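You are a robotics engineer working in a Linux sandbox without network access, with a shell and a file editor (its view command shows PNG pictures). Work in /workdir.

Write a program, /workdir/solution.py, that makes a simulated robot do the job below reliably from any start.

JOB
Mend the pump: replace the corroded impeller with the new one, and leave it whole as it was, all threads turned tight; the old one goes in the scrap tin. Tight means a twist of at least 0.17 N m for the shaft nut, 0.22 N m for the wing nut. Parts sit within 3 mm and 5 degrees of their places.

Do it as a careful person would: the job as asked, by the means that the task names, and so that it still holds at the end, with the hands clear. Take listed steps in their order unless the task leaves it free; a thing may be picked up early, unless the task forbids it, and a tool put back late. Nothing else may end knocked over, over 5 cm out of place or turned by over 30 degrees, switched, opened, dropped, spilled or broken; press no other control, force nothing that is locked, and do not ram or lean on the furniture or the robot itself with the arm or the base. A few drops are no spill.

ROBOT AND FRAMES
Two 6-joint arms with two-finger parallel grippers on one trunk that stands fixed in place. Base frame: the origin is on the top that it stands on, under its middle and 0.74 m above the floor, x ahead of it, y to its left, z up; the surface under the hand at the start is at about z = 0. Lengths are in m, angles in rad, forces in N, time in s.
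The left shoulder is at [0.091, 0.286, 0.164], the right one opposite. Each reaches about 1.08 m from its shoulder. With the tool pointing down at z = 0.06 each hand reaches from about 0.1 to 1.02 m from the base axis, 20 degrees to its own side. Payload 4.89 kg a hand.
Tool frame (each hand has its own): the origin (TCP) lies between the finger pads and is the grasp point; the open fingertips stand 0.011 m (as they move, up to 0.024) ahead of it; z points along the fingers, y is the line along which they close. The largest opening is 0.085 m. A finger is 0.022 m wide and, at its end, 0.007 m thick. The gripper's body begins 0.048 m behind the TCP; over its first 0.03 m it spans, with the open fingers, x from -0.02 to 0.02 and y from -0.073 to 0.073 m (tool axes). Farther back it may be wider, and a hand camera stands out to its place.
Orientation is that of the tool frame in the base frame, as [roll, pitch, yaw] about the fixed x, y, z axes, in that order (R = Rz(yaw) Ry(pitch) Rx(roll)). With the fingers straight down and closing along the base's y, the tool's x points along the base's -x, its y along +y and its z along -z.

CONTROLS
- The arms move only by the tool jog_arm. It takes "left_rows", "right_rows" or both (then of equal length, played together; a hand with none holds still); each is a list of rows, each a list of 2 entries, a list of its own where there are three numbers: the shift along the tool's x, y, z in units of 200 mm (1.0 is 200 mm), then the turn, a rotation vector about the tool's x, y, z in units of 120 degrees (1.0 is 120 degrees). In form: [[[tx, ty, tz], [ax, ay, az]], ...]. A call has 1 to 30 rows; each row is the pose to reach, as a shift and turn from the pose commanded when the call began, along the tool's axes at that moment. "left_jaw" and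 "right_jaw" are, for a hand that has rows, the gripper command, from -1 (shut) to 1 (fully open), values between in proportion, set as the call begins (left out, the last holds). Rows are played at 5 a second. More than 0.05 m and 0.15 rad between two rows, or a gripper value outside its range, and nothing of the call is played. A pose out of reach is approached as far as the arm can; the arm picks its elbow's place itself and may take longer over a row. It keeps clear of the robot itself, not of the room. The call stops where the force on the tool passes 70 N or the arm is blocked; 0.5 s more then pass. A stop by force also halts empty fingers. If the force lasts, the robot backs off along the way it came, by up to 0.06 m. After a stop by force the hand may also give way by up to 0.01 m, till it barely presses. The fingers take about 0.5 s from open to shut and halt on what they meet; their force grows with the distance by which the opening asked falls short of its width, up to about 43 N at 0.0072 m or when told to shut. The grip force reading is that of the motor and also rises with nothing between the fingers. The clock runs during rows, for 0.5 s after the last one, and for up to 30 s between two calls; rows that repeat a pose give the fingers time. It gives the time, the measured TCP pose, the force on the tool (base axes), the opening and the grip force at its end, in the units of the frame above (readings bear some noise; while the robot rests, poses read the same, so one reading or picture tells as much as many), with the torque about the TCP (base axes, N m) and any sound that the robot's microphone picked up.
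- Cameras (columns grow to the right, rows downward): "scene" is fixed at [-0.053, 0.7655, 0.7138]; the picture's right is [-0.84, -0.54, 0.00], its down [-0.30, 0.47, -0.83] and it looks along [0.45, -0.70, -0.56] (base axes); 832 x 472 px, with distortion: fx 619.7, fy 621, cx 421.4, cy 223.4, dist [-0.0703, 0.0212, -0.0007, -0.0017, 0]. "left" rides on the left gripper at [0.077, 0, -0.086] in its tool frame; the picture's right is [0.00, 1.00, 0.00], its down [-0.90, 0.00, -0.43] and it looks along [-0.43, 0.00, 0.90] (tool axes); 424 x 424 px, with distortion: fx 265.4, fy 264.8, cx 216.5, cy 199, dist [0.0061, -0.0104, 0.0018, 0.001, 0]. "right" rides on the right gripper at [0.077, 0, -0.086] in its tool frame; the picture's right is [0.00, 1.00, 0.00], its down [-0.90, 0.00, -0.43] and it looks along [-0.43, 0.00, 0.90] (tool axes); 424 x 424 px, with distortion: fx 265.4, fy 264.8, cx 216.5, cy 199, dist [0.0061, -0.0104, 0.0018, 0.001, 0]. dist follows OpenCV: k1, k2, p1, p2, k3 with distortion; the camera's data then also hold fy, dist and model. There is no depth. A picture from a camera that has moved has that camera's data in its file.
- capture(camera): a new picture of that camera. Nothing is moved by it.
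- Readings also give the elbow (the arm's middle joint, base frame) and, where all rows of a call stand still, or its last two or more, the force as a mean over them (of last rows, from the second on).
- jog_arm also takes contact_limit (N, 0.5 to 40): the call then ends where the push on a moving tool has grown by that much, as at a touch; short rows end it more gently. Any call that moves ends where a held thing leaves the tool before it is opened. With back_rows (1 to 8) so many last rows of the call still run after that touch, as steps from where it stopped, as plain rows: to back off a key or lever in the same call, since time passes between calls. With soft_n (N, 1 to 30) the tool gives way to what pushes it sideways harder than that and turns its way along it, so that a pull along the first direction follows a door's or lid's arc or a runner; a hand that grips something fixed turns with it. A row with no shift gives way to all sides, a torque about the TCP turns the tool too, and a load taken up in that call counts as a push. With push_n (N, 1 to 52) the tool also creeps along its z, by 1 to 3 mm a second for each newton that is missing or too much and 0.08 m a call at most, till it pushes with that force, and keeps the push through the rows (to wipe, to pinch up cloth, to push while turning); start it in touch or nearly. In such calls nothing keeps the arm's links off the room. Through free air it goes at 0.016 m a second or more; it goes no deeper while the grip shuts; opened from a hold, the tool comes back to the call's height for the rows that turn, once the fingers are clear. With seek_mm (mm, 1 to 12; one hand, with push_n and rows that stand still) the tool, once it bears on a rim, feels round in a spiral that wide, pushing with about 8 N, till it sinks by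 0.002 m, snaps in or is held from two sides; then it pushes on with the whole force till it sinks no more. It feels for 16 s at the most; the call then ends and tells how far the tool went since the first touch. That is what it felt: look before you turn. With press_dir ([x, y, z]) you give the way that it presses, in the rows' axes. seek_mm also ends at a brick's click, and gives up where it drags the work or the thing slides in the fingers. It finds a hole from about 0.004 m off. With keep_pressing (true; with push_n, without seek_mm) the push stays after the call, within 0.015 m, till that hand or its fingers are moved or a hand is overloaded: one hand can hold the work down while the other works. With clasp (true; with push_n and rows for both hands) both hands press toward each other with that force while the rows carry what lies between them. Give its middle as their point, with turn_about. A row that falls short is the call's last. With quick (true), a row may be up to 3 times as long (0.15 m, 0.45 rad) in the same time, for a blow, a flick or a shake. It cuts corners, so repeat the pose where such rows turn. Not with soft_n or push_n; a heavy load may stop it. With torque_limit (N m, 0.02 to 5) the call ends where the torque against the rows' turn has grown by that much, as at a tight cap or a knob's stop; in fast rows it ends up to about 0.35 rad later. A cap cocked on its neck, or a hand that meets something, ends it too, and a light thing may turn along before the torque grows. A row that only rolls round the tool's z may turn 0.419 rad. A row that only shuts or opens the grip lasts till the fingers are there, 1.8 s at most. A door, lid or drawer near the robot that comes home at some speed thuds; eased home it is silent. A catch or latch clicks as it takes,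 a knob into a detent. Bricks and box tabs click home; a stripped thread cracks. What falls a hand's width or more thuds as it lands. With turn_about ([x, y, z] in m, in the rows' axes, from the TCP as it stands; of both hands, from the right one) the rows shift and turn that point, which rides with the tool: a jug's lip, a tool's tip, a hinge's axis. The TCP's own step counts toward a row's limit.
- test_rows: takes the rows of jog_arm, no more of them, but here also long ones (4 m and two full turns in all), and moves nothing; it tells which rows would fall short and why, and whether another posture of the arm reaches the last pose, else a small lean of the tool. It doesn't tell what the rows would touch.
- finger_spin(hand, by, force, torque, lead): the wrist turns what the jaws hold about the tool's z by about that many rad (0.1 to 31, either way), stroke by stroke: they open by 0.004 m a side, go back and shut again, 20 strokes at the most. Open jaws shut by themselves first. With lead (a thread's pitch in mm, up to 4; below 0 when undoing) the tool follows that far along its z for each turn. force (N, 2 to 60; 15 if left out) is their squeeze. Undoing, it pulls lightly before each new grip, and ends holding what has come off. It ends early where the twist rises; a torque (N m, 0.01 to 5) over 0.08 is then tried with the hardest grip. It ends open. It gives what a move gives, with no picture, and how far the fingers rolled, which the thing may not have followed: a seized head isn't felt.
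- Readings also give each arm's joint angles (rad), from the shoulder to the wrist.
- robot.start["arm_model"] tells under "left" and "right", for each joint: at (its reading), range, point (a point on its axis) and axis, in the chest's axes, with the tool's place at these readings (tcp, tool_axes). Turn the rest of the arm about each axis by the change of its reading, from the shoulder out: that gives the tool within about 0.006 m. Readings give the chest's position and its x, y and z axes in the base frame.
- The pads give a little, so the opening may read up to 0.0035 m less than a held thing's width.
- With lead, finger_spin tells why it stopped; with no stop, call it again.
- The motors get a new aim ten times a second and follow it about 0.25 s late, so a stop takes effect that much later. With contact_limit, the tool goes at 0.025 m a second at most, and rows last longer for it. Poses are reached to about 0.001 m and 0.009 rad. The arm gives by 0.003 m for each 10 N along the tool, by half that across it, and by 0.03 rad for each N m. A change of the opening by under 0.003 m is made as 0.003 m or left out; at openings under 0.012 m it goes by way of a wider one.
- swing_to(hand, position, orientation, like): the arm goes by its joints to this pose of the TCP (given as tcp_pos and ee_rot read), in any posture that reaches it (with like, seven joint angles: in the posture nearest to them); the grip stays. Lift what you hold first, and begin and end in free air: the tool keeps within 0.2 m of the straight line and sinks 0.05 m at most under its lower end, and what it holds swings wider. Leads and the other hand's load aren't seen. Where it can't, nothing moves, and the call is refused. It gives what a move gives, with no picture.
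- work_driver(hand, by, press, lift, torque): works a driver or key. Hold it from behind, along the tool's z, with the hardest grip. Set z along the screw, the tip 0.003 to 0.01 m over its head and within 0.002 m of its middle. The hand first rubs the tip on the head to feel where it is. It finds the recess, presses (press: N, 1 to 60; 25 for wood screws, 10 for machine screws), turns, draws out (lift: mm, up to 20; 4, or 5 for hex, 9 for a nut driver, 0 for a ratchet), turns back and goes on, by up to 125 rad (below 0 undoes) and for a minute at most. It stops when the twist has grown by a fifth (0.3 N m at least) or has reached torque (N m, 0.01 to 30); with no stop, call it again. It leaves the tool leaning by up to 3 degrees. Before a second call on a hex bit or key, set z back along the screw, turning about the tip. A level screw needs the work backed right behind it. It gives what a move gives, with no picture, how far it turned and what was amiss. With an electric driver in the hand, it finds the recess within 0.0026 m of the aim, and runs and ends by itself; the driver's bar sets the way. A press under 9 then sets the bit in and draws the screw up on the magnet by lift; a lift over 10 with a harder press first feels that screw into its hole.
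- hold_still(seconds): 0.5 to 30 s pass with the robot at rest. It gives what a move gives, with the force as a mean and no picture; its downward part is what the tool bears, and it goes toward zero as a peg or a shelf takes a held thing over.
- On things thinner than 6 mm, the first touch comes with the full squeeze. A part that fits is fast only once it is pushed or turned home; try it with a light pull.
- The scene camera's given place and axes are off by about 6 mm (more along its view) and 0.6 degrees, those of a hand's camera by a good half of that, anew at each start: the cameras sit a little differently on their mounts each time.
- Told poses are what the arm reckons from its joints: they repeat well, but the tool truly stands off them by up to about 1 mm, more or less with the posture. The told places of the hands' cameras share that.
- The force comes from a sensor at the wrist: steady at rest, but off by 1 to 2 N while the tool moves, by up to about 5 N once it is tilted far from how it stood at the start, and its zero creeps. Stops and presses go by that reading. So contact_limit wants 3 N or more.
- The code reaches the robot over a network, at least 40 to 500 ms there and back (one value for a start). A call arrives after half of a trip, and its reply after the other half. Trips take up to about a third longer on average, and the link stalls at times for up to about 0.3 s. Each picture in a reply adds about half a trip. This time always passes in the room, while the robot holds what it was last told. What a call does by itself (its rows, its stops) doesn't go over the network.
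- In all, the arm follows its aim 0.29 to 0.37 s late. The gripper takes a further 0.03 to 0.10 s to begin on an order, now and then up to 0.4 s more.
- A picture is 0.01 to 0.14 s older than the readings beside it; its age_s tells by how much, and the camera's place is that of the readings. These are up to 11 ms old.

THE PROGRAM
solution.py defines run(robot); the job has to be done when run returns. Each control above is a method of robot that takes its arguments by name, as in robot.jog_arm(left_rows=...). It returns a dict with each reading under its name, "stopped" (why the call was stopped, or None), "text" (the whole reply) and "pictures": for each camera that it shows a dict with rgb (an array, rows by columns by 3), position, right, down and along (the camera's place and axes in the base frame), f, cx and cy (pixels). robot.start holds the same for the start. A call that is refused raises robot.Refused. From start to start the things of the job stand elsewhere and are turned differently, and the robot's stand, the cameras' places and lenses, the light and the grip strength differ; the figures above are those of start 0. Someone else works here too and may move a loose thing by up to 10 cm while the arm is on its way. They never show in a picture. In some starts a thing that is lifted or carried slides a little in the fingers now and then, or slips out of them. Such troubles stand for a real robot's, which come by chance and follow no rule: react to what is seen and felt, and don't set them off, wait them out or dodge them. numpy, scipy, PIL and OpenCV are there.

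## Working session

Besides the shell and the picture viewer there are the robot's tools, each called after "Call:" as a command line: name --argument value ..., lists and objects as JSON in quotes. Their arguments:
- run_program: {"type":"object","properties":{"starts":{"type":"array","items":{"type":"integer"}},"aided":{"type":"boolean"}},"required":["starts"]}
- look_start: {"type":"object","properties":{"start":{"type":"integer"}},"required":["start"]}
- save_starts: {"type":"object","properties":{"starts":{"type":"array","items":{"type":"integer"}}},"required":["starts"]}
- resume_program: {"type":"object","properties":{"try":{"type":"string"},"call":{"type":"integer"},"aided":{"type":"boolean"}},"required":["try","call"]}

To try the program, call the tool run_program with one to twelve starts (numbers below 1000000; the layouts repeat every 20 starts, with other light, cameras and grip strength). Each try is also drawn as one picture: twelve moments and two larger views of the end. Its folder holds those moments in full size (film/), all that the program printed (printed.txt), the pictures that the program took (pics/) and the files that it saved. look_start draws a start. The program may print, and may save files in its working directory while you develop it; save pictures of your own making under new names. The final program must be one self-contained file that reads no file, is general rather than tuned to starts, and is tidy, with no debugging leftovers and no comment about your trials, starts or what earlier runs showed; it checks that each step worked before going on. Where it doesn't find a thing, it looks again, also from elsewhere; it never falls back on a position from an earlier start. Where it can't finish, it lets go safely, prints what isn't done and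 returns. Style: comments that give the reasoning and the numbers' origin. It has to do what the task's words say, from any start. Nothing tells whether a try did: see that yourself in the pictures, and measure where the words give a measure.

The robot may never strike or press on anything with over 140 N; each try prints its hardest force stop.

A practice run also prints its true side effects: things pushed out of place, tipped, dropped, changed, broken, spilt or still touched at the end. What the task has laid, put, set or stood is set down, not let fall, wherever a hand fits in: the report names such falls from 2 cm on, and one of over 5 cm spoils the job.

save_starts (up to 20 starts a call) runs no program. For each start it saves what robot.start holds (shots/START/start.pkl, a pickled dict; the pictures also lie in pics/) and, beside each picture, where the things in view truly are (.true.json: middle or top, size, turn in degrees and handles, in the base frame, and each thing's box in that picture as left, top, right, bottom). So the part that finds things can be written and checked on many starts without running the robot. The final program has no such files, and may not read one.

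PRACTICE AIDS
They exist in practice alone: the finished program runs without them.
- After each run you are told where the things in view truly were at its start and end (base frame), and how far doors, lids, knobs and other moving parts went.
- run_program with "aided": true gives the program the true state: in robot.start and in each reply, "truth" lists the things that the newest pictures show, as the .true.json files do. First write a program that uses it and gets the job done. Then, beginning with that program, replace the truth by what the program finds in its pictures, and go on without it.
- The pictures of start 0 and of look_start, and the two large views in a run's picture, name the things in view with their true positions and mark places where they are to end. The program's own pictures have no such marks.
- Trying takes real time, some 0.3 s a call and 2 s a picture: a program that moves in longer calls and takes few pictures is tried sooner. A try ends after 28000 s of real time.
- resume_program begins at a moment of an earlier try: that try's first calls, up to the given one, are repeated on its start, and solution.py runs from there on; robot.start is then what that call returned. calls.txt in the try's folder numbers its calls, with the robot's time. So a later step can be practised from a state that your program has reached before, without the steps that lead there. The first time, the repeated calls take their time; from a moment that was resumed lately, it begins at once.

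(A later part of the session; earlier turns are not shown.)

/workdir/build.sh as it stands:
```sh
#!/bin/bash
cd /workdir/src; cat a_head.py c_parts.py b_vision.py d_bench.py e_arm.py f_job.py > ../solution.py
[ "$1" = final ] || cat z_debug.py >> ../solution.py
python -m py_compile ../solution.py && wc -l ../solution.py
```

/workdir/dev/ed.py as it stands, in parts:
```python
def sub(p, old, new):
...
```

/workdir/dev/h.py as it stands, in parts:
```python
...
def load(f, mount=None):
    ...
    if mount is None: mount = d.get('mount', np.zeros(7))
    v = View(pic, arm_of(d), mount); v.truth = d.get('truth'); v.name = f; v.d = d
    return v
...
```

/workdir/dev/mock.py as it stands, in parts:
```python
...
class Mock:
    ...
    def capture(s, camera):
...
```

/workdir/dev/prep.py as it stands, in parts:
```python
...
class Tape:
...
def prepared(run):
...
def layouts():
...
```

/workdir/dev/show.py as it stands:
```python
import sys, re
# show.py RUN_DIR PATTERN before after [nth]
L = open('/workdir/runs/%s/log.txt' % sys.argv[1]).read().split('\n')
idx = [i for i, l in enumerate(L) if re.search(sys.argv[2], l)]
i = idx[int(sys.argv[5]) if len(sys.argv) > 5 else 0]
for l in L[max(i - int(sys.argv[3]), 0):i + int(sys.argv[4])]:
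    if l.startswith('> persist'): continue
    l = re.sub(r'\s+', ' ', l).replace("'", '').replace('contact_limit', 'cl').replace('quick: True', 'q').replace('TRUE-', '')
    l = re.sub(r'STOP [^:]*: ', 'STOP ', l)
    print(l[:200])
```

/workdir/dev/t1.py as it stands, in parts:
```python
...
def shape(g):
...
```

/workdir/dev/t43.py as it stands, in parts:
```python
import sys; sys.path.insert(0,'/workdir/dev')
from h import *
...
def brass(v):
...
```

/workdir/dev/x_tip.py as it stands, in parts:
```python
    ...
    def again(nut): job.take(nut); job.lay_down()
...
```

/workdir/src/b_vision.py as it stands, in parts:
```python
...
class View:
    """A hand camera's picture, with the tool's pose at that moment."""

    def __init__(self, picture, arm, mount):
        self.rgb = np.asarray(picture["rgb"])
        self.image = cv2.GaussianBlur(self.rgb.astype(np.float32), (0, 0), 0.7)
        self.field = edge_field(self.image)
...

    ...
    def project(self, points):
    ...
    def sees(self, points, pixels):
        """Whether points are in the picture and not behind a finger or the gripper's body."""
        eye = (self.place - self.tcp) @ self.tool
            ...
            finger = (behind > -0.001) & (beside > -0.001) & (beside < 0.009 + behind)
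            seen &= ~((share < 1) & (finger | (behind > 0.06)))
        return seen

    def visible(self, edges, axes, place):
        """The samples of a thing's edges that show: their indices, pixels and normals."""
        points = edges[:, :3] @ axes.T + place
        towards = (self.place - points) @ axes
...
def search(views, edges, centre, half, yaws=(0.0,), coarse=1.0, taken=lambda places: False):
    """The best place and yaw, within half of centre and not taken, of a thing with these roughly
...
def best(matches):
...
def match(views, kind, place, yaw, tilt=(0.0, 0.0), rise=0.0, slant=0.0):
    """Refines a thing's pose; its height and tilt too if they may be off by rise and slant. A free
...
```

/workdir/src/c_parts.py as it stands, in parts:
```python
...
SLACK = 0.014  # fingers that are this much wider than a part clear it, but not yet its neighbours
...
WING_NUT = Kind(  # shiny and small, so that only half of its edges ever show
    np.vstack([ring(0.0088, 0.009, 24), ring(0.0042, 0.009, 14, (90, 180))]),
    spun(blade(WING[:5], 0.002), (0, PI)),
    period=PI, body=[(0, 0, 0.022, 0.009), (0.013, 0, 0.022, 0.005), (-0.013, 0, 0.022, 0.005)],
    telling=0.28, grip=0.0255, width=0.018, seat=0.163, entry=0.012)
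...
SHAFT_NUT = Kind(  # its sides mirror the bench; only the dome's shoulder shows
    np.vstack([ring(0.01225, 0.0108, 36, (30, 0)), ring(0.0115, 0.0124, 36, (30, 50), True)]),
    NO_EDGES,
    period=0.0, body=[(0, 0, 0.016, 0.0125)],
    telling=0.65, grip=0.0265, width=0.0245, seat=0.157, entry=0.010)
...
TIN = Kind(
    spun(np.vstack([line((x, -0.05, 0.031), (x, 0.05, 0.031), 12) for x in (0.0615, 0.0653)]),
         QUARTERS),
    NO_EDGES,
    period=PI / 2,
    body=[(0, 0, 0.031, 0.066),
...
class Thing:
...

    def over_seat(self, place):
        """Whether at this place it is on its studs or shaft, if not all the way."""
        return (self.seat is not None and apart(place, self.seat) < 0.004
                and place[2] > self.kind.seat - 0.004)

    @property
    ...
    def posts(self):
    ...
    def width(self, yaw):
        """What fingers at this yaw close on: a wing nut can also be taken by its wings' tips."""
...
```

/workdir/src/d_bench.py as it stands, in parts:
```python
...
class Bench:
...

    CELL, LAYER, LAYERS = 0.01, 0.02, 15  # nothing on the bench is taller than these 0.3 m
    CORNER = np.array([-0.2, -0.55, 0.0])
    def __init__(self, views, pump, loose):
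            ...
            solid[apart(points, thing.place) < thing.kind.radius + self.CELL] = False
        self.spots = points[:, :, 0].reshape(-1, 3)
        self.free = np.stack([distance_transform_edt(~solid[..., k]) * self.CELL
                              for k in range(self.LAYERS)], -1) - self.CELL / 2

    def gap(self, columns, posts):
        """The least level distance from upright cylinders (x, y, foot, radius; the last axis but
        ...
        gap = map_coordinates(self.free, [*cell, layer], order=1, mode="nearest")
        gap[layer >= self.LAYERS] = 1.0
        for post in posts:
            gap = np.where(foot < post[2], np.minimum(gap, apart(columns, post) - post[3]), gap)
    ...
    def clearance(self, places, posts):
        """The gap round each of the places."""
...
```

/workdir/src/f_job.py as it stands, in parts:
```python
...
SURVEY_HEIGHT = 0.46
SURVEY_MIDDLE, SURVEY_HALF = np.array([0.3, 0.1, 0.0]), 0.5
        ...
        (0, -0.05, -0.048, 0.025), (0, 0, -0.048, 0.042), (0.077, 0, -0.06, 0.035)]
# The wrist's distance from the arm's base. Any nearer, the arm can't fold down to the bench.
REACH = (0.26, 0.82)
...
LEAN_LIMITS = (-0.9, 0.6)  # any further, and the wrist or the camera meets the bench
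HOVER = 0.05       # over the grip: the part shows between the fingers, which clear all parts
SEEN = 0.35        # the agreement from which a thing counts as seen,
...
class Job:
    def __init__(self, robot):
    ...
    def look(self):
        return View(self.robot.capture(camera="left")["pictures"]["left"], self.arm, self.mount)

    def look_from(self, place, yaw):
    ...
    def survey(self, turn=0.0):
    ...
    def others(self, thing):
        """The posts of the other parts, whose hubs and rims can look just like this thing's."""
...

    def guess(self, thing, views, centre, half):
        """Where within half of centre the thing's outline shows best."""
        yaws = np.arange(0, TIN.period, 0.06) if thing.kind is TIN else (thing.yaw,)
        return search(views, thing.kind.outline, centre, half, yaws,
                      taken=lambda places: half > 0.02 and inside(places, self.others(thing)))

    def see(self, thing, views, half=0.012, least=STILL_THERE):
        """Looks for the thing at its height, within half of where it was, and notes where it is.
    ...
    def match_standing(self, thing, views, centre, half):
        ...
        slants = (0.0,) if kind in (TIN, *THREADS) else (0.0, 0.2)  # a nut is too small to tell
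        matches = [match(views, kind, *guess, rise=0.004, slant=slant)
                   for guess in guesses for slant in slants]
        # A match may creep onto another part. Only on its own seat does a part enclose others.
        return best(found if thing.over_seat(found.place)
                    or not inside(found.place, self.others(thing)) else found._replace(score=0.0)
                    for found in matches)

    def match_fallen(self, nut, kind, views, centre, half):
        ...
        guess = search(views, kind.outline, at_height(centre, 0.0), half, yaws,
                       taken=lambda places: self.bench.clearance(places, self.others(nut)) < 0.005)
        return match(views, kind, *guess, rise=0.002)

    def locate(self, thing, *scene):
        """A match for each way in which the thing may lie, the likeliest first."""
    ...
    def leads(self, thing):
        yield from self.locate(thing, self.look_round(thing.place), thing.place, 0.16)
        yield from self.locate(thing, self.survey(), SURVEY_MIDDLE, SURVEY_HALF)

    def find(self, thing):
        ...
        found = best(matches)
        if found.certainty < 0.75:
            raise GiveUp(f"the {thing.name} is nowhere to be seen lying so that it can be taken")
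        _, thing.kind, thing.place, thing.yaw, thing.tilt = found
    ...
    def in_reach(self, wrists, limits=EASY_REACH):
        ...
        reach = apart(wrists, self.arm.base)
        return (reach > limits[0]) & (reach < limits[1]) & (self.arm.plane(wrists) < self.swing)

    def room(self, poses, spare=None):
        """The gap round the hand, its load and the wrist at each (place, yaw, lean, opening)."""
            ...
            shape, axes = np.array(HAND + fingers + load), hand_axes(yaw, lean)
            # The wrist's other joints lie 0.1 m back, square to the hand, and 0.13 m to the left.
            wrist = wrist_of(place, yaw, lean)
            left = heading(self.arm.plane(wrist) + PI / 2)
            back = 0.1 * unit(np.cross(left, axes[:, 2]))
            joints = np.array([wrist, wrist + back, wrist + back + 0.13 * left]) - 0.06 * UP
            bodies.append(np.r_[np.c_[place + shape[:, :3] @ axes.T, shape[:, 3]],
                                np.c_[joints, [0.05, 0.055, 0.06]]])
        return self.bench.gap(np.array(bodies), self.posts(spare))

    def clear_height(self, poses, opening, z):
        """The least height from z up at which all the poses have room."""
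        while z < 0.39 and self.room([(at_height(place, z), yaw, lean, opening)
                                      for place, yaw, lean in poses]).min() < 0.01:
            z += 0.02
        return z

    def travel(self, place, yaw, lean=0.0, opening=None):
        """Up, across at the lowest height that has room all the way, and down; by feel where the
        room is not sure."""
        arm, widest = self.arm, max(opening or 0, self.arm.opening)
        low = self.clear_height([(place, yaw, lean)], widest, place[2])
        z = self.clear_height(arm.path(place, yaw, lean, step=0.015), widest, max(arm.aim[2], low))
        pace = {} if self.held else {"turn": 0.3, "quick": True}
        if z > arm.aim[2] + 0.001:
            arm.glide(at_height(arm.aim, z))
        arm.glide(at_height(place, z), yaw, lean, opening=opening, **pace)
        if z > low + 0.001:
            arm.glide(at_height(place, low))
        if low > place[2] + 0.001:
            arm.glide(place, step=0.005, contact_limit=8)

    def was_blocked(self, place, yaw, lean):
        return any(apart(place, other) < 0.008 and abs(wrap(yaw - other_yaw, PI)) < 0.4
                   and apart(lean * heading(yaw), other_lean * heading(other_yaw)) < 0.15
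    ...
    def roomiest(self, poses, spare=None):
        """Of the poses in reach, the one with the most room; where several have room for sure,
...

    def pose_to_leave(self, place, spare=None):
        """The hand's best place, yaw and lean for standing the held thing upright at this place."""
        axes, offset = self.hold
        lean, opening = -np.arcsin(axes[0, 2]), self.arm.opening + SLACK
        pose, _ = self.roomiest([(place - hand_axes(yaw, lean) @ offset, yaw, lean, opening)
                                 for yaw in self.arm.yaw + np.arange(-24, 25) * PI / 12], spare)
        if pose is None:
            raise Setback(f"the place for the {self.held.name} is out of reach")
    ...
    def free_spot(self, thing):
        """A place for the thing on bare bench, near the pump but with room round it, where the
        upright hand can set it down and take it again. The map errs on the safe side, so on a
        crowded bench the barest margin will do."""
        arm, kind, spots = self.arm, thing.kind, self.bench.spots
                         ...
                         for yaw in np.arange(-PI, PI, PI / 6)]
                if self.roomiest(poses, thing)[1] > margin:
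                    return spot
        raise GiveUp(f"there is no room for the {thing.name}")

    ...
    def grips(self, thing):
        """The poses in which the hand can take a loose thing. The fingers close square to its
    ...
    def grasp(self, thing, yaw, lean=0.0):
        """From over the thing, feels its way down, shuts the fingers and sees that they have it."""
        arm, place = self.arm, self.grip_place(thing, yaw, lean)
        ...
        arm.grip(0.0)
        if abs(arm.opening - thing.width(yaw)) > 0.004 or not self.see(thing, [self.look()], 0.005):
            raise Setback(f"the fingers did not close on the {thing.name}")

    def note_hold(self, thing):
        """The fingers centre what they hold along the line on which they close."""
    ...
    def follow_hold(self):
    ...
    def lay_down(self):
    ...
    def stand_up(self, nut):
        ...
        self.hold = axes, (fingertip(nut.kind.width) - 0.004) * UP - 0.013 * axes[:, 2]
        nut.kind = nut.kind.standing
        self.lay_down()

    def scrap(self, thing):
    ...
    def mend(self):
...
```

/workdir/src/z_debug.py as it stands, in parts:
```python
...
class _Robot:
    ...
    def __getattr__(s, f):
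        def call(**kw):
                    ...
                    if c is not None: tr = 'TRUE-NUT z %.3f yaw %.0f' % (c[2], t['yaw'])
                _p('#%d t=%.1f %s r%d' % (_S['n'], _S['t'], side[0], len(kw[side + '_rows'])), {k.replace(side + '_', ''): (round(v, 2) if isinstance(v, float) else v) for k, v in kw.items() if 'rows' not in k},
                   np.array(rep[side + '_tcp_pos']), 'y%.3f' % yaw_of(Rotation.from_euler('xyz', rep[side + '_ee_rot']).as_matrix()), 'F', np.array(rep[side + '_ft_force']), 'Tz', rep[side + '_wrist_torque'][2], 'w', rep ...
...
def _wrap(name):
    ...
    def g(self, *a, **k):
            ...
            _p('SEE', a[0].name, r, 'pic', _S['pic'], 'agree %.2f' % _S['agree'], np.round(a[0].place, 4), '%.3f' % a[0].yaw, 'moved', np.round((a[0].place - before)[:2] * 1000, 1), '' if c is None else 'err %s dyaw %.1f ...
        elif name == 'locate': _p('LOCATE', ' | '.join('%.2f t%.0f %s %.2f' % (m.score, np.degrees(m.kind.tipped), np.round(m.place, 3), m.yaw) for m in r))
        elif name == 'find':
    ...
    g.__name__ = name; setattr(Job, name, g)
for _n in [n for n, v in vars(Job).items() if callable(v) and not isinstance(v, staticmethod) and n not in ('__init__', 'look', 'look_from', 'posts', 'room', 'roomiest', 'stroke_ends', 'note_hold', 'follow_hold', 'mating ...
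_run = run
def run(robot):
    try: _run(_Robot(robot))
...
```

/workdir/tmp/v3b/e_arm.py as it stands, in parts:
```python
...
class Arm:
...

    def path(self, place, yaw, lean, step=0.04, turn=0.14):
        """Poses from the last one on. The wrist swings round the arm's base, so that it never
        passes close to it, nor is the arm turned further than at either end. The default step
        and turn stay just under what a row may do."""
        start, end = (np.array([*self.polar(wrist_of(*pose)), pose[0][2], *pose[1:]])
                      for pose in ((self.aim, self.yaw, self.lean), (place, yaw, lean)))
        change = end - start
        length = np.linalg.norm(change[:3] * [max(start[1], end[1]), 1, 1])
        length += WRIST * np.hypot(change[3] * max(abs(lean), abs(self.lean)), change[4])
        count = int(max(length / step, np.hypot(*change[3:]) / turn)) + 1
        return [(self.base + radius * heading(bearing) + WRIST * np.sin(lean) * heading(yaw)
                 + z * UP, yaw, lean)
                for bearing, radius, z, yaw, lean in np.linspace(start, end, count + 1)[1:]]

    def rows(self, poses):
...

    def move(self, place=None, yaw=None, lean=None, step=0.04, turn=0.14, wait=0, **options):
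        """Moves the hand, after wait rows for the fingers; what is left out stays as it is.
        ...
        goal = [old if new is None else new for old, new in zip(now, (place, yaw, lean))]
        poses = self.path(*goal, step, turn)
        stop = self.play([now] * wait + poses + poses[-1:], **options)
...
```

```bash
cd /workdir; mkdir -p tmp/v4a; cp src/*.py tmp/v4a/; cat > tmp/e1.py <<'E'
import sys; sys.path.insert(0, '/workdir/dev')
from ed import sub
# ---- the wall
sub('d_bench.py', '''    CELL, LAYER, LAYERS = 0.01, 0.02, 15  # nothing on the bench is taller than these 0.3 m''',
 '''    CELL, LAYER, LAYERS = 0.01, 0.02, 15  # only the wall behind it is taller than these 0.3 m''')
sub('d_bench.py', '''        self.spots = points[:, :, 0].reshape(-1, 3)
''', '''        self.spots = points[:, :, 0].reshape(-1, 3)
        self.wall = points[empty[..., 0].sum(1) >= 10, 0, 0, 0].max()  # x where bare bench ends
''')
sub('d_bench.py', '''        gap[layer >= self.LAYERS] = 1.0
''', '''        gap = np.where(layer < self.LAYERS, gap, self.wall - columns[..., 0])
''')
sub('e_arm.py', '''    def path(self, place, yaw, lean, step=0.04, turn=0.14):
        """Poses from the last one on. The wrist swings round the arm's base, so that it never
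        passes close to it, nor is the arm turned further than at either end. The default step
        and turn stay just under what a row may do."""
        start, end = (np.array([*self.polar(wrist_of(*pose)), pose[0][2], *pose[1:]])
                      for pose in ((self.aim, self.yaw, self.lean), (place, yaw, lean)))
        change = end - start
        length = np.linalg.norm(change[:3] * [max(start[1], end[1]), 1, 1])
        length += WRIST * np.hypot(change[3] * max(abs(lean), abs(self.lean)), change[4])
        count = int(max(length / step, np.hypot(*change[3:]) / turn)) + 1
        return [(self.base + radius * heading(bearing) + WRIST * np.sin(lean) * heading(yaw)
                 + z * UP, yaw, lean)
                for bearing, radius, z, yaw, lean in np.linspace(start, end, count + 1)[1:]]
''', '''    def path(self, place, yaw, lean, step=0.04, turn=0.14, within=None):
        """Poses from the last one on. The wrist swings round the arm's base, so that it never
        passes close to it, nor is the arm turned further than at either end; it may be drawn in
        to within a radius meanwhile. The default step and turn are just what a row may do."""
        stops = [np.array([*self.polar(wrist_of(*pose)), pose[0][2], *pose[1:]])
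                 for pose in ((self.aim, self.yaw, self.lean), (place, yaw, lean))]
        if within:
            stops[1:1] = [np.r_[stop[0], min(stop[1], within), stop[2:]] for stop in stops]
        points = []
        for start, end in zip(stops, stops[1:]):
            change = end - start
            length = np.linalg.norm(change[:3] * [max(start[1], end[1]), 1, 1])
            length += WRIST * np.hypot(change[3] * max(abs(lean), abs(self.lean)), change[4])
            count = int(max(length / step, np.hypot(*change[3:]) / turn)) + 1
            points.extend(np.linspace(start, end, count + 1)[1:])
        return [(self.base + radius * heading(bearing) + WRIST * np.sin(lean) * heading(yaw)
                 + z * UP, yaw, lean) for bearing, radius, z, yaw, lean in points]
''')
sub('e_arm.py', '''    def move(self, place=None, yaw=None, lean=None, step=0.04, turn=0.14, wait=0, **options):''',
 '''    def move(self, place=None, yaw=None, lean=None, step=0.04, turn=0.14, within=None, wait=0,
             **options):''')
sub('e_arm.py', '''self.path(*goal, step, turn)''', '''self.path(*goal, step, turn, within)''')
sub('f_job.py', '''HOVER = 0.05 ''', '''OVER_ALL = 0.39    # the height at which the hand clears all but the wall
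HOVER = 0.05 ''')
sub('f_job.py', '''        return (reach > limits[0]) & (reach < limits[1]) & (self.arm.plane(wrists) < self.swing)
''', '''        return ((reach > limits[0]) & (reach < limits[1]) & (self.arm.plane(wrists) < self.swing)
                & (wrists[..., 0] < self.bench.wall - 0.05))
''')
sub('f_job.py', '''            # The wrist's other joints lie 0.1 m back, square to the hand, and 0.13 m to the left.
            wrist = wrist_of(place, yaw, lean)
            left = heading(self.arm.plane(wrist) + PI / 2)
            back = 0.1 * unit(np.cross(left, axes[:, 2]))
            joints = np.array([wrist, wrist + back, wrist + back + 0.13 * left]) - 0.06 * UP
            bodies.append(np.r_[np.c_[place + shape[:, :3] @ axes.T, shape[:, 3]],
                                np.c_[joints, [0.05, 0.055, 0.06]]])
        return self.bench.gap(np.array(bodies), self.posts(spare))

    def clear_height(self, poses, opening, z):
        """The least height from z up at which all the poses have room."""
        while z < 0.39 and self.room([(at_height(place, z), yaw, lean, opening)
                                      for place, yaw, lean in poses]).min() < 0.01:
            z += 0.02
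        return z
''', '''            wrist = wrist_of(place, yaw, lean)
            left = heading(self.arm.plane(wrist) + PI / 2)
            back = unit(np.cross(left, axes[:, 2]))
            joints = wrist + WRIST_JOINTS[:, :3] @ [back, left, -UP]
            bodies.append(np.r_[np.c_[place + shape[:, :3] @ axes.T, shape[:, 3]],
                                np.c_[joints, WRIST_JOINTS[:, 3]]])
        return self.bench.gap(np.array(bodies), self.posts(spare))

    def have_room(self, poses, opening, z):
        return self.room([(at_height(place, z), yaw, lean, opening)
                          for place, yaw, lean in poses]).min() >= 0.01

    def clear_height(self, poses, opening, z):
        """The least height from z up at which all the poses have room."""
        while z < OVER_ALL and not self.have_room(poses, opening, z):
            z += 0.02
        return z
''')
sub('f_job.py', '''# The wrist's distance from the arm's base.''', '''# The wrist's motors likewise: back square to the hand, to the arm's left, down, radius.
WRIST_JOINTS = np.array([(0, 0, 0.06, 0.05), (0.1, 0, 0.06, 0.055), (0.15, 0, 0.045, 0.045),
                         (0.1, 0.13, 0.06, 0.06)])
# The wrist's distance from the arm's base.''')
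sub('f_job.py', '''        """Up, across at the lowest height that has room all the way, and down; by feel where the
        room is not sure."""
        arm, widest = self.arm, max(opening or 0, self.arm.opening)
        low = self.clear_height([(place, yaw, lean)], widest, place[2])
        z = self.clear_height(arm.path(place, yaw, lean, step=0.015), widest, max(arm.aim[2], low))
        pace = {} if self.held else {"turn": 0.3, "quick": True}
        if z > arm.aim[2] + 0.001:
            arm.glide(at_height(arm.aim, z))
        arm.glide(at_height(place, z), yaw, lean, opening=opening, **pace)
''', '''        """Up, across at the lowest height that has room all the way, and down; by feel where the
        room is not sure. The hand draws back from the wall if it needs the room to turn."""
        arm, widest = self.arm, max(opening or 0, self.arm.opening)
        pace = {} if self.held else {"turn": 0.3, "quick": True}
        for within in (None, 0.45, 0.3):
            way = arm.path(place, yaw, lean, step=0.015, within=within)
            if self.have_room(way, widest, OVER_ALL):
                break
        else:
            pace = {"contact_limit": 8}
        low = self.clear_height(way[-1:], widest, place[2])
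        z = self.clear_height(way, widest, max(arm.aim[2], low))
        if z > arm.aim[2] + 0.001:
            arm.glide(at_height(arm.aim, z))
        arm.glide(at_height(place, z), yaw, lean, opening=opening, within=within, **pace)
''')
sub('f_job.py', '''        yield from self.locate(thing, self.survey(), SURVEY_MIDDLE, SURVEY_HALF)
''', '''        self.travel(SURVEY_MIDDLE + SURVEY_HEIGHT * UP, 0.0)
        yield from self.locate(thing, self.survey(), SURVEY_MIDDLE, SURVEY_HALF)
''')
# ---- room to leave a thing with the hand leaning
sub('f_job.py', '''    def pose_to_leave(self, place, spare=None):
        """The hand's best place, yaw and lean for standing the held thing upright at this place."""
        axes, offset = self.hold
        lean, opening = -np.arcsin(axes[0, 2]), self.arm.opening + SLACK
        pose, _ = self.roomiest([(place - hand_axes(yaw, lean) @ offset, yaw, lean, opening)
                                 for yaw in self.arm.yaw + np.arange(-24, 25) * PI / 12], spare)
''', '''    def ways_to_leave(self, place):
        """The poses in which the hand stands the held thing upright at this place."""
        axes, offset = self.hold
        lean, opening = -np.arcsin(axes[0, 2]), self.arm.opening + SLACK
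        return [(place - hand_axes(yaw, lean) @ offset, yaw, lean, opening)
                for yaw in self.arm.yaw + np.arange(-24, 25) * PI / 12]

    def pose_to_leave(self, place, spare=None):
        pose, _ = self.roomiest(self.ways_to_leave(place), spare)
''')
sub('f_job.py', '''        """A place for the thing on bare bench, near the pump but with room round it, where the
        upright hand can set it down and take it again. The map errs on the safe side, so on a
        crowded bench the barest margin will do."""''', '''        """A place for the thing on bare bench, near the pump but with room round it, where the
        hand can set it down and, upright, take it again. The map errs on the safe side, so on a
        crowded bench the barest margin will do."""''')
sub('f_job.py', '''                if self.roomiest(poses, thing)[1] > margin:
                    return spot
''', '''                ways = [poses, self.ways_to_leave(spot)] if self.held else [poses]
                if all(self.roomiest(way, thing)[1] > margin for way in ways):
                    return spot
''')
sub('f_job.py', '''        nut.kind = nut.kind.standing
        self.lay_down()
''', '''        nut.kind, nut.berth = nut.kind.standing, None
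        self.lay_down()
''')
# ---- a slanting view
sub('f_job.py', '''        """From over the thing, feels its way down, shuts the fingers and sees that they have it."""''',
'''        """From over the thing, feels its way down, shuts the fingers and sees that they have it. A
        leaning hand's view can be too flat for that; the opening then has to tell."""''')
sub('f_job.py', '''        if abs(arm.opening - thing.width(yaw)) > 0.004 or not self.see(thing, [self.look()], 0.005):
''', '''        fits = abs(arm.opening - thing.width(yaw)) < 0.004
        if not fits or not (self.see(thing, [self.look()], 0.005) or lean):
''')
# ---- brass
sub('b_vision.py', '''    def visible(self, edges, axes, place):''', '''    def shows_brass(self, points):
        """Whether there is yellow within 6 pixels of points. By this measure, in any light, brass
        has 0.2 to 0.4, and the bench, the tin and the pump have under 0.1."""
        red, green, blue = np.moveaxis(self.image + 10, -1, 0)
        yellow = (green - blue) / (green + blue) - np.abs(red - green) / (red + green)
        near = cv2.dilate(yellow, np.ones((13, 13), np.uint8))
        return map_coordinates(near, np.moveaxis(self.project(points), -1, 0)[::-1], order=0) > 0.14

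    def visible(self, edges, axes, place):''')
sub('f_job.py', '''    def guess(self, thing, views, centre, half):
        """Where within half of centre the thing's outline shows best."""
        yaws = np.arange(0, TIN.period, 0.06) if thing.kind is TIN else (thing.yaw,)
        return search(views, thing.kind.outline, centre, half, yaws,
                      taken=lambda places: half > 0.02 and inside(places, self.others(thing)))
''', '''    def ruled_out(self, thing, views, places):
        """Where a thing can't be. Only on its own seat does a part enclose others; and a wing nut,
        whose few edges are matched by much else, is only where two pictures show brass."""
        taken = inside(places, self.others(thing)) & ~thing.over_seat(places)
        if thing.kind is WING_NUT:
            taken |= sum(view.shows_brass(places + 0.008 * UP) for view in views) < 2
        return taken

    def guess(self, thing, views, centre, half):
        """Where within half of centre the thing's outline shows best."""
        yaws = np.arange(0, TIN.period, 0.06) if thing.kind is TIN else (thing.yaw,)
        return search(views, thing.kind.outline, centre, half, yaws,
                      taken=lambda places: half > 0.02 and self.ruled_out(thing, views, places))

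    def vetted(self, thing, views, matches):
        """The best of the matches; one may have crept to where the thing can't be."""
        wrong = self.ruled_out(thing, views, np.array([found.place for found in matches]))
        return best(found._replace(score=0.0) if void else found
                    for found, void in zip(matches, wrong))
''')
sub('f_job.py', '''        matches = [match(views, kind, *guess, rise=0.004, slant=slant)
                   for guess in guesses for slant in slants]
        # A match may creep onto another part. Only on its own seat does a part enclose others.
        return best(found if thing.over_seat(found.place)
                    or not inside(found.place, self.others(thing)) else found._replace(score=0.0)
                    for found in matches)
''', '''        return self.vetted(thing, views, [match(views, kind, *guess, rise=0.004, slant=slant)
                                          for guess in guesses for slant in slants])
''')
sub('f_job.py', '''                       taken=lambda places: self.bench.clearance(places, self.others(nut)) < 0.005)
        return match(views, kind, *guess, rise=0.002)
''', '''                       taken=lambda places: self.ruled_out(nut, views, places)
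                       | (self.bench.clearance(places, self.others(nut)) < 0.005))
        return self.vetted(nut, views, [match(views, kind, *guess, rise=0.002)])
''')
sub('c_parts.py', '''    def over_seat(self, place):
        """Whether at this place it is on its studs or shaft, if not all the way."""
        return (self.seat is not None and apart(place, self.seat) < 0.004
                and place[2] > self.kind.seat - 0.004)
''', '''    def over_seat(self, places):
        """Whether at these places it is on its studs or shaft, if not all the way."""
        if self.seat is None:
            return np.False_
        return (apart(places, self.seat) < 0.004) & (places[..., 2] > self.seat[2] - 0.004)
''')
sub('z_debug.py', "'match_fallen', 'match_standing')", "'match_fallen', 'match_standing', 'ruled_out', 'vetted', 'have_room', 'ways_to_leave')")
E
python tmp/e1.py && ./build.sh; awk 'length > 100 {print FILENAME": "FNR}' src/[a-f]*.py
```

```text
1565 ../solution.py
```

```bash
cd /workdir; cat > dev/replay.py <<'E'
# replay.py RUN LAST_CALL : runs the present code offline on a run's tape, printing what locate finds
import sys; sys.path.insert(0, '/workdir/dev')
from prep import *
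class End(Exception): pass
class Upto(Tape):
    n = 0
    def __getattr__(s, f):
        call = Tape.__getattr__(s, f)
        def g(**kw):
            s.n += 1
            if s.n > int(sys.argv[2]): raise End
            return call(**kw)
        return g
_loc = Job.locate
def locate(job, thing, *a):
    r = _loc(job, thing, *a); print(job.robot.n, thing.name, ' | '.join('%.2f t%.0f %s' % (m.score, np.degrees(m.kind.tipped), m.place) for m in r), flush=True); return r
Job.locate = locate
job = Job(Upto(sys.argv[1]))
try: job.mend(); print('complete', job.robot.n)
except (End, AssertionError, GiveUp) as e: print('end', job.robot.n, repr(e))
E
time python dev/replay.py 022_start13 400; python dev/show.py 022_start13 'FOUND' 90 1 | grep -v '^#' 
```

```text
157 wing nut 3 0.25 t0 [0.235 0.081 0.02 ] | 0.19 t90 [0.227 0.085 0.008] | 0.17 t118 [ 0.226  0.091 -0.007]
164 wing nut 3 0.20 t0 [0.235 0.081 0.02 ] | 0.18 t90 [0.227 0.085 0.008] | 0.14 t118 [ 0.224  0.08  -0.002]
end 167 AssertionError()
> look_round [0.2535 0.0853 0. ]
LOCATE 0.25 t0 [0.235 0.081 0.02 ] 1.61 | 0.26 t90 [ 0.158 -0.07 -0. ] 2.89 | 0.21 t118 [ 0.157 -0.073 -0.001] 3.92
> look_round [0.235 0.0807 0.0205]
LOCATE 0.22 t0 [0.378 0.153 0.141] 0.99 | 0.18 t90 [0.227 0.085 0.008] -1.87 | 0.14 t118 [ 0.224 0.08 -0.002] -1.80
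> look_round [ 0.158 -0.0704 -0.0004]
LOCATE 0.31 t90 [ 0.152 -0.088 0.001] 2.35 | 0.17 t0 [ 0.148 -0.086 0.004] 1.45 | 0.22 t118 [ 0.153 -0.085 0.002] 2.27
> look_round [ 0.1567 -0.0728 -0.0009]
LOCATE 0.30 t90 [ 0.155 -0.086 0.005] 2.31 | 0.17 t0 [ 0.148 -0.086 0.003] 1.26 | 0.21 t118 [ 0.153 -0.087 -0.002] 2.31
> survey
LOCATE 0.23 t0 [0.762 0.115 0.033] 1.50 | 0.31 t118 [0.272 0.37 0.002] 1.43 | 0.27 t90 [ 0.251 -0.089 0. ] 0.34
> look_round [0.7621 0.1149 0.033 ]
LOCATE 0.16 t0 [0.76 0.086 0.024] 0.31 | 0.08 t118 [ 0.766 0.092 -0. ] -1.89 | 0.07 t90 [ 0.722 0.135 -0.001] 0.12
> look_round [0.2723 0.3702 0.0015]
LOCATE 0.20 t118 [ 0.263 0.34 -0.002] 3.52 | 0.15 t90 [0.243 0.33 0.001] -1.27 | 0.10 t0 [0.255 0.332 0.003] -0.29
> look_round [ 0.251 -0.0887 0.0003]
LOCATE 0.31 t90 [ 0.256 -0.09 0.003] 0.91 | 0.26 t118 [ 0.258 -0.087 0.001] 0.87 | 0.08 t0 [ 0.253 -0.083 0.032] 1.33
FOUND <wing nut 3 [ 0.2559 -0.0903 0.0034] 0.914> [-0. 0.] fitted False tipped 90 err [ 20.9 -171.3 -18.6] tilt 0
real	0m8.357s
user	0m8.420s
sys	0m0.144s
```

```bash
cd /workdir; cat > tmp/e2.py <<'E'
import sys; sys.path.insert(0, '/workdir/dev')
from ed import sub
sub('b_vision.py', '''    def __init__(self, picture, arm, mount):
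        self.rgb = np.asarray(picture["rgb"])
''', '''    def __init__(self, picture, arm, mount, pump):
        self.rgb, self.pump = np.asarray(picture["rgb"]), pump
''')
sub('b_vision.py', '''        """Whether points are in the picture and not behind a finger or the gripper's body."""''',
'''        """Whether points are in the picture and not behind a finger, the gripper's body or the
        floor of the pump's housing."""''')
sub('b_vision.py', '''            seen &= ~((share < 1) & (finger | (behind > 0.06)))
''', '''            seen &= ~((share < 1) & (finger | (behind > 0.06)))
        if self.pump is not None:
            share = (self.place[2] - 0.125) / np.maximum(self.place[2] - points[..., 2:], 1e-6)
            crossing = self.place + share * (points - self.place)
            seen &= (points[..., 2] > 0.125) | (apart(crossing, self.pump) > 0.065)
''')
sub('f_job.py', '''        return View(self.robot.capture(camera="left")["pictures"]["left"], self.arm, self.mount)
''', '''        picture = self.robot.capture(camera="left")["pictures"]["left"]
        return View(picture, self.arm, self.mount, self.pump)
''')
E
python tmp/e2.py && ./build.sh; sed -i 's/View(pic, arm_of(d), mount)/View(pic, arm_of(d), mount, None)/' dev/h.py; python dev/replay.py 022_start13 400; grep -l FOUND runs/018*/log.txt runs/020*/log.txt runs/017*/log.txt | tr '\n' ' '
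```

```text
1571 ../solution.py
157 wing nut 3 0.31 t0 [0.235 0.081 0.021] | 0.23 t118 [ 0.226  0.091 -0.007] | 0.23 t90 [0.227 0.085 0.008]
164 wing nut 3 0.23 t0 [0.235 0.081 0.02 ] | 0.21 t90 [0.227 0.085 0.008] | 0.00 t118 [ 0.224  0.089 -0.001]
end 167 AssertionError()
runs/018_start80/log.txt runs/018_start82/log.txt runs/018_start84/log.txt runs/018_start87/log.txt runs/018_start89/log.txt runs/018_start91/log.txt runs/018_start92/log.txt runs/018_start93/log.txt runs/020_start100/log.txt runs/020_start101/log.txt runs/020_start102/log.txt runs/020_start103/log.txt runs/020_start104/log.txt runs/020_start106/log.txt runs/020_start108/log.txt runs/017_start60/log.txt runs/017_start65/log.txt runs/017_start66/log.txt runs/017_start68/log.txt runs/017_start74/log.txt 
```

```bash
cd /workdir; cat > tmp/e3.py <<'E'
import sys; sys.path.insert(0, '/workdir/dev')
from ed import sub
sub('f_job.py', '''        if found.certainty < 0.75:
''', '''        if found.certainty < (0.5 if thing.kind is WING_NUT else 0.75):  # its brass vouches for it
''')
E
python tmp/e3.py; cat > dev/x_tip.py <<'E'

# ---- experiment: leave or drop the nuts at the wall and the pump's foot; the program has to fetch them
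CYCLES = 6
def mend(job):
    parts, old, new = job.prepare(); arm = job.arm
    for part in parts[:4]: job.persist(job.take_off, part)
    rng = np.random.default_rng(int(job.arm.eye[0] * 1e7) + int(job.pump[0] * 1e6))
    def again(nut): job.take(nut); job.lay_down()
    def tip(nut, where, tipped):
        poses = [p for p in job.grips(nut) if (p[2] > 0.5 and (nut.kind is SHAFT_NUT or nut.width(p[1]) > 0.03) if tipped else p[2] == 0)]
        pose, room = job.roomiest(poses, nut)
        if room < 0: return
        job.travel(pose[0] + HOVER * UP, *pose[1:]); job.see(nut, [job.look()]); job.grasp(nut, *pose[1:3]); job.note_hold(nut); arm.rise(HOVER)
        for _ in range(200):
            if where == 'wall': spot = np.array([job.bench.wall - rng.uniform(0.03, 0.09), rng.uniform(0.2, 0.75), 0.035 + rng.uniform(0, 0.03)])
            else: spot = job.pump + rng.uniform(0.085, 0.12) * heading(rng.uniform(-PI, PI)) + rng.uniform(0.04, 0.22) * UP
            if where != 'wall' and job.bench.clearance(at_height(spot, 0.0), job.posts(nut)) < -0.015: continue
            pose, room = job.roomiest([(spot, yaw, -0.9 if tipped else 0.0, 0.06) for yaw in arm.yaw + rng.uniform(-3, 3, 6)])
            if room > 0.002: break
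        else: return
        job.travel(*pose[:3]); _p('DROP', nut.name, where, 'from', np.round(arm.tcp, 3), 'wall %.2f' % job.bench.wall, 'rel', np.round(arm.tcp - job.pump, 3)[:2])
        arm.grip(0.06); job.follow_hold(); job.held = None; arm.rise(HOVER)
    for k in range(CYCLES):
        if k == 3:
            for part in parts[4:]: job.persist(job.take_off, part)
        nut = parts[(0, 1, 2, 5, 5, 0)[k]]
        try: tip(nut, ('wall', 'pump', 'pump', 'wall', 'pump', 'wall')[k], rng.random() < 0.4)
        except Setback: pass
        try: job.recover(nut); job.persist(again, nut)
        except (GiveUp, Setback) as e:
            _p('CYCLE failed', nut.name, e, _true(nut, nut.place)[1])
            job.stand_back()
            if nut is parts[5]: return
            continue
        _p('CYCLE done', nut.name, _true(nut, nut.place)[1])
Job.mend = mend
E
cat > tmp/e4.py <<'E'
import sys; sys.path.insert(0, '/workdir/dev')
from ed import sub
sub('z_debug.py', "        _p('#%d t=%.1f %s r%d' %", "        _p('#%d t=%.1f %s r%d' %")
sub('z_debug.py', "_run = run\n", '''_glide = Arm.glide
def glide(self, *a, **k):
    if k.get('within'): _p('WITHIN', k['within'], 'by feel' if 'contact_limit' in k else '')
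    return _glide(self, *a, **k)
Arm.glide = glide
_run = run
''')
E
python tmp/e4.py; ./build.sh; cat > dev/t44.py <<'E'
# does the normal job ever need to draw back from the wall? and how do berths compare
import sys; sys.path.insert(0,'/workdir/dev')
from prep import *
from multiprocessing import Pool
def one(item):
    k, run = item
    job, parts, old, new = prepared(run); arm = job.arm; out = []
    for p in parts: p.place, p.berth = p.berth, None
    for p in parts + [new]:
        pose, room = job.roomiest(job.grips(p), p)
        worst = None
        for yaw in arm.plane(job.pump) + np.array([-2.7, -1.5, 0, 1.5, 2.7]):
            arm.aim, arm.yaw, arm.lean = at_height(job.pump, 0.27), yaw, 0.0
            for i, within in enumerate((None, 0.45, 0.3)):
                if job.have_room(arm.path(*pose[:3], step=0.015, within=within), pose[3], OVER_ALL): break
            else: i = 3
            worst = max(worst or 0, i)
        out.append('%.2f/%.3f/%d' % (job.bench.wall - p.place[0], room, worst))
    return '%2d wall %.2f %s' % (k, job.bench.wall, ' '.join(out))
with Pool(2) as p: print('\n'.join(p.map(one, layouts().items())))
E
python dev/t44.py
```

```text
1576 ../solution.py
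 0 wall 0.73 0.31/0.068/0 0.17/0.063/0 0.32/0.102/0 0.24/0.048/0 0.34/0.030/0 0.19/0.082/0 0.47/0.044/0
 1 wall 0.68 0.18/0.073/0 0.11/0.065/0 0.19/0.090/0 0.38/0.025/0 0.27/0.042/0 0.26/0.103/0 0.49/0.045/0
 2 wall 0.78 0.36/0.089/0 0.45/0.050/0 0.23/0.058/0 0.25/0.040/0 0.36/0.016/0 0.37/0.100/0 0.58/0.020/0
 3 wall 0.73 0.24/0.095/0 0.34/0.054/0 0.32/0.095/0 0.24/0.046/0 0.39/0.040/0 0.11/0.042/0 0.59/0.037/0
 4 wall 0.78 0.23/0.050/0 0.60/0.044/0 0.23/0.076/0 0.43/0.043/0 0.60/0.021/0 0.12/0.051/0 0.39/0.016/0
 5 wall 0.68 0.21/0.095/0 0.26/0.101/0 0.12/0.075/0 0.24/0.054/0 0.36/0.035/0 0.10/0.045/0 0.48/0.014/0
 6 wall 0.73 0.24/0.094/0 0.12/0.075/0 0.33/0.101/0 0.40/0.038/0 0.24/0.043/0 0.14/0.043/0 0.41/0.027/0
 7 wall 0.73 0.17/0.076/0 0.24/0.102/0 0.24/0.044/0 0.38/0.044/0 0.27/0.033/0 0.11/0.045/0 0.39/0.002/0
 8 wall 0.73 0.14/0.046/0 0.30/0.093/0 0.18/0.065/0 0.34/0.049/0 0.50/0.047/0 0.20/0.045/0 0.43/0.033/0
 9 wall 0.78 0.60/0.061/0 0.23/0.068/0 0.13/0.085/0 0.43/0.041/0 0.60/0.013/0 0.25/0.088/0 0.28/0.023/0
10 wall 0.68 0.26/0.090/0 0.44/0.049/0 0.13/0.065/0 0.24/0.044/0 0.32/0.021/0 0.24/0.097/0 0.32/0.004/0
11 wall 0.68 0.20/0.011/0 0.11/0.015/0 0.24/0.005/0 0.44/0.026/0 0.33/0.038/0 0.57/0.026/0 0.66/0.031/0
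12 wall 0.63 0.09/0.042/0 0.08/0.035/0 0.09/0.042/0 0.24/0.046/0 0.38/0.034/0 0.17/0.044/0 0.48/0.016/0
13 wall 0.73 0.17/0.084/0 0.24/0.104/0 0.11/0.030/0 0.38/0.041/0 0.27/0.036/0 0.11/0.042/0 0.40/0.017/0
14 wall 0.78 0.26/0.091/0 0.36/0.101/0 0.13/0.085/0 0.24/0.047/0 0.60/0.042/0 0.23/0.083/0 0.38/0.033/0
15 wall 0.74 0.20/0.094/0 0.12/0.067/0 0.24/0.096/0 0.41/0.035/0 0.28/0.045/0 0.33/0.107/0 0.60/0.027/0
16 wall 0.73 0.27/0.094/0 0.12/0.066/0 0.23/0.075/0 0.38/0.041/0 0.21/0.041/0 0.08/0.035/0 0.42/0.018/0
17 wall 0.73 0.31/0.097/0 0.17/0.058/0 0.27/0.097/0 0.25/0.046/0 0.35/0.025/0 0.14/0.064/0 0.52/0.061/0
18 wall 0.73 0.27/0.094/0 0.12/0.075/0 0.19/0.073/0 0.38/0.044/0 0.21/0.049/0 0.12/0.048/0 0.62/0.041/0
19 wall 0.63 0.08/0.030/0 0.08/0.035/0 0.14/0.030/0 0.24/0.041/0 0.37/0.032/0 0.44/0.017/0 0.50/0.016/0
```

```bash
cd /workdir; ./build.sh; cat dev/x_tip.py >> solution.py; python -m py_compile solution.py
```

```text
1576 ../solution.py
```

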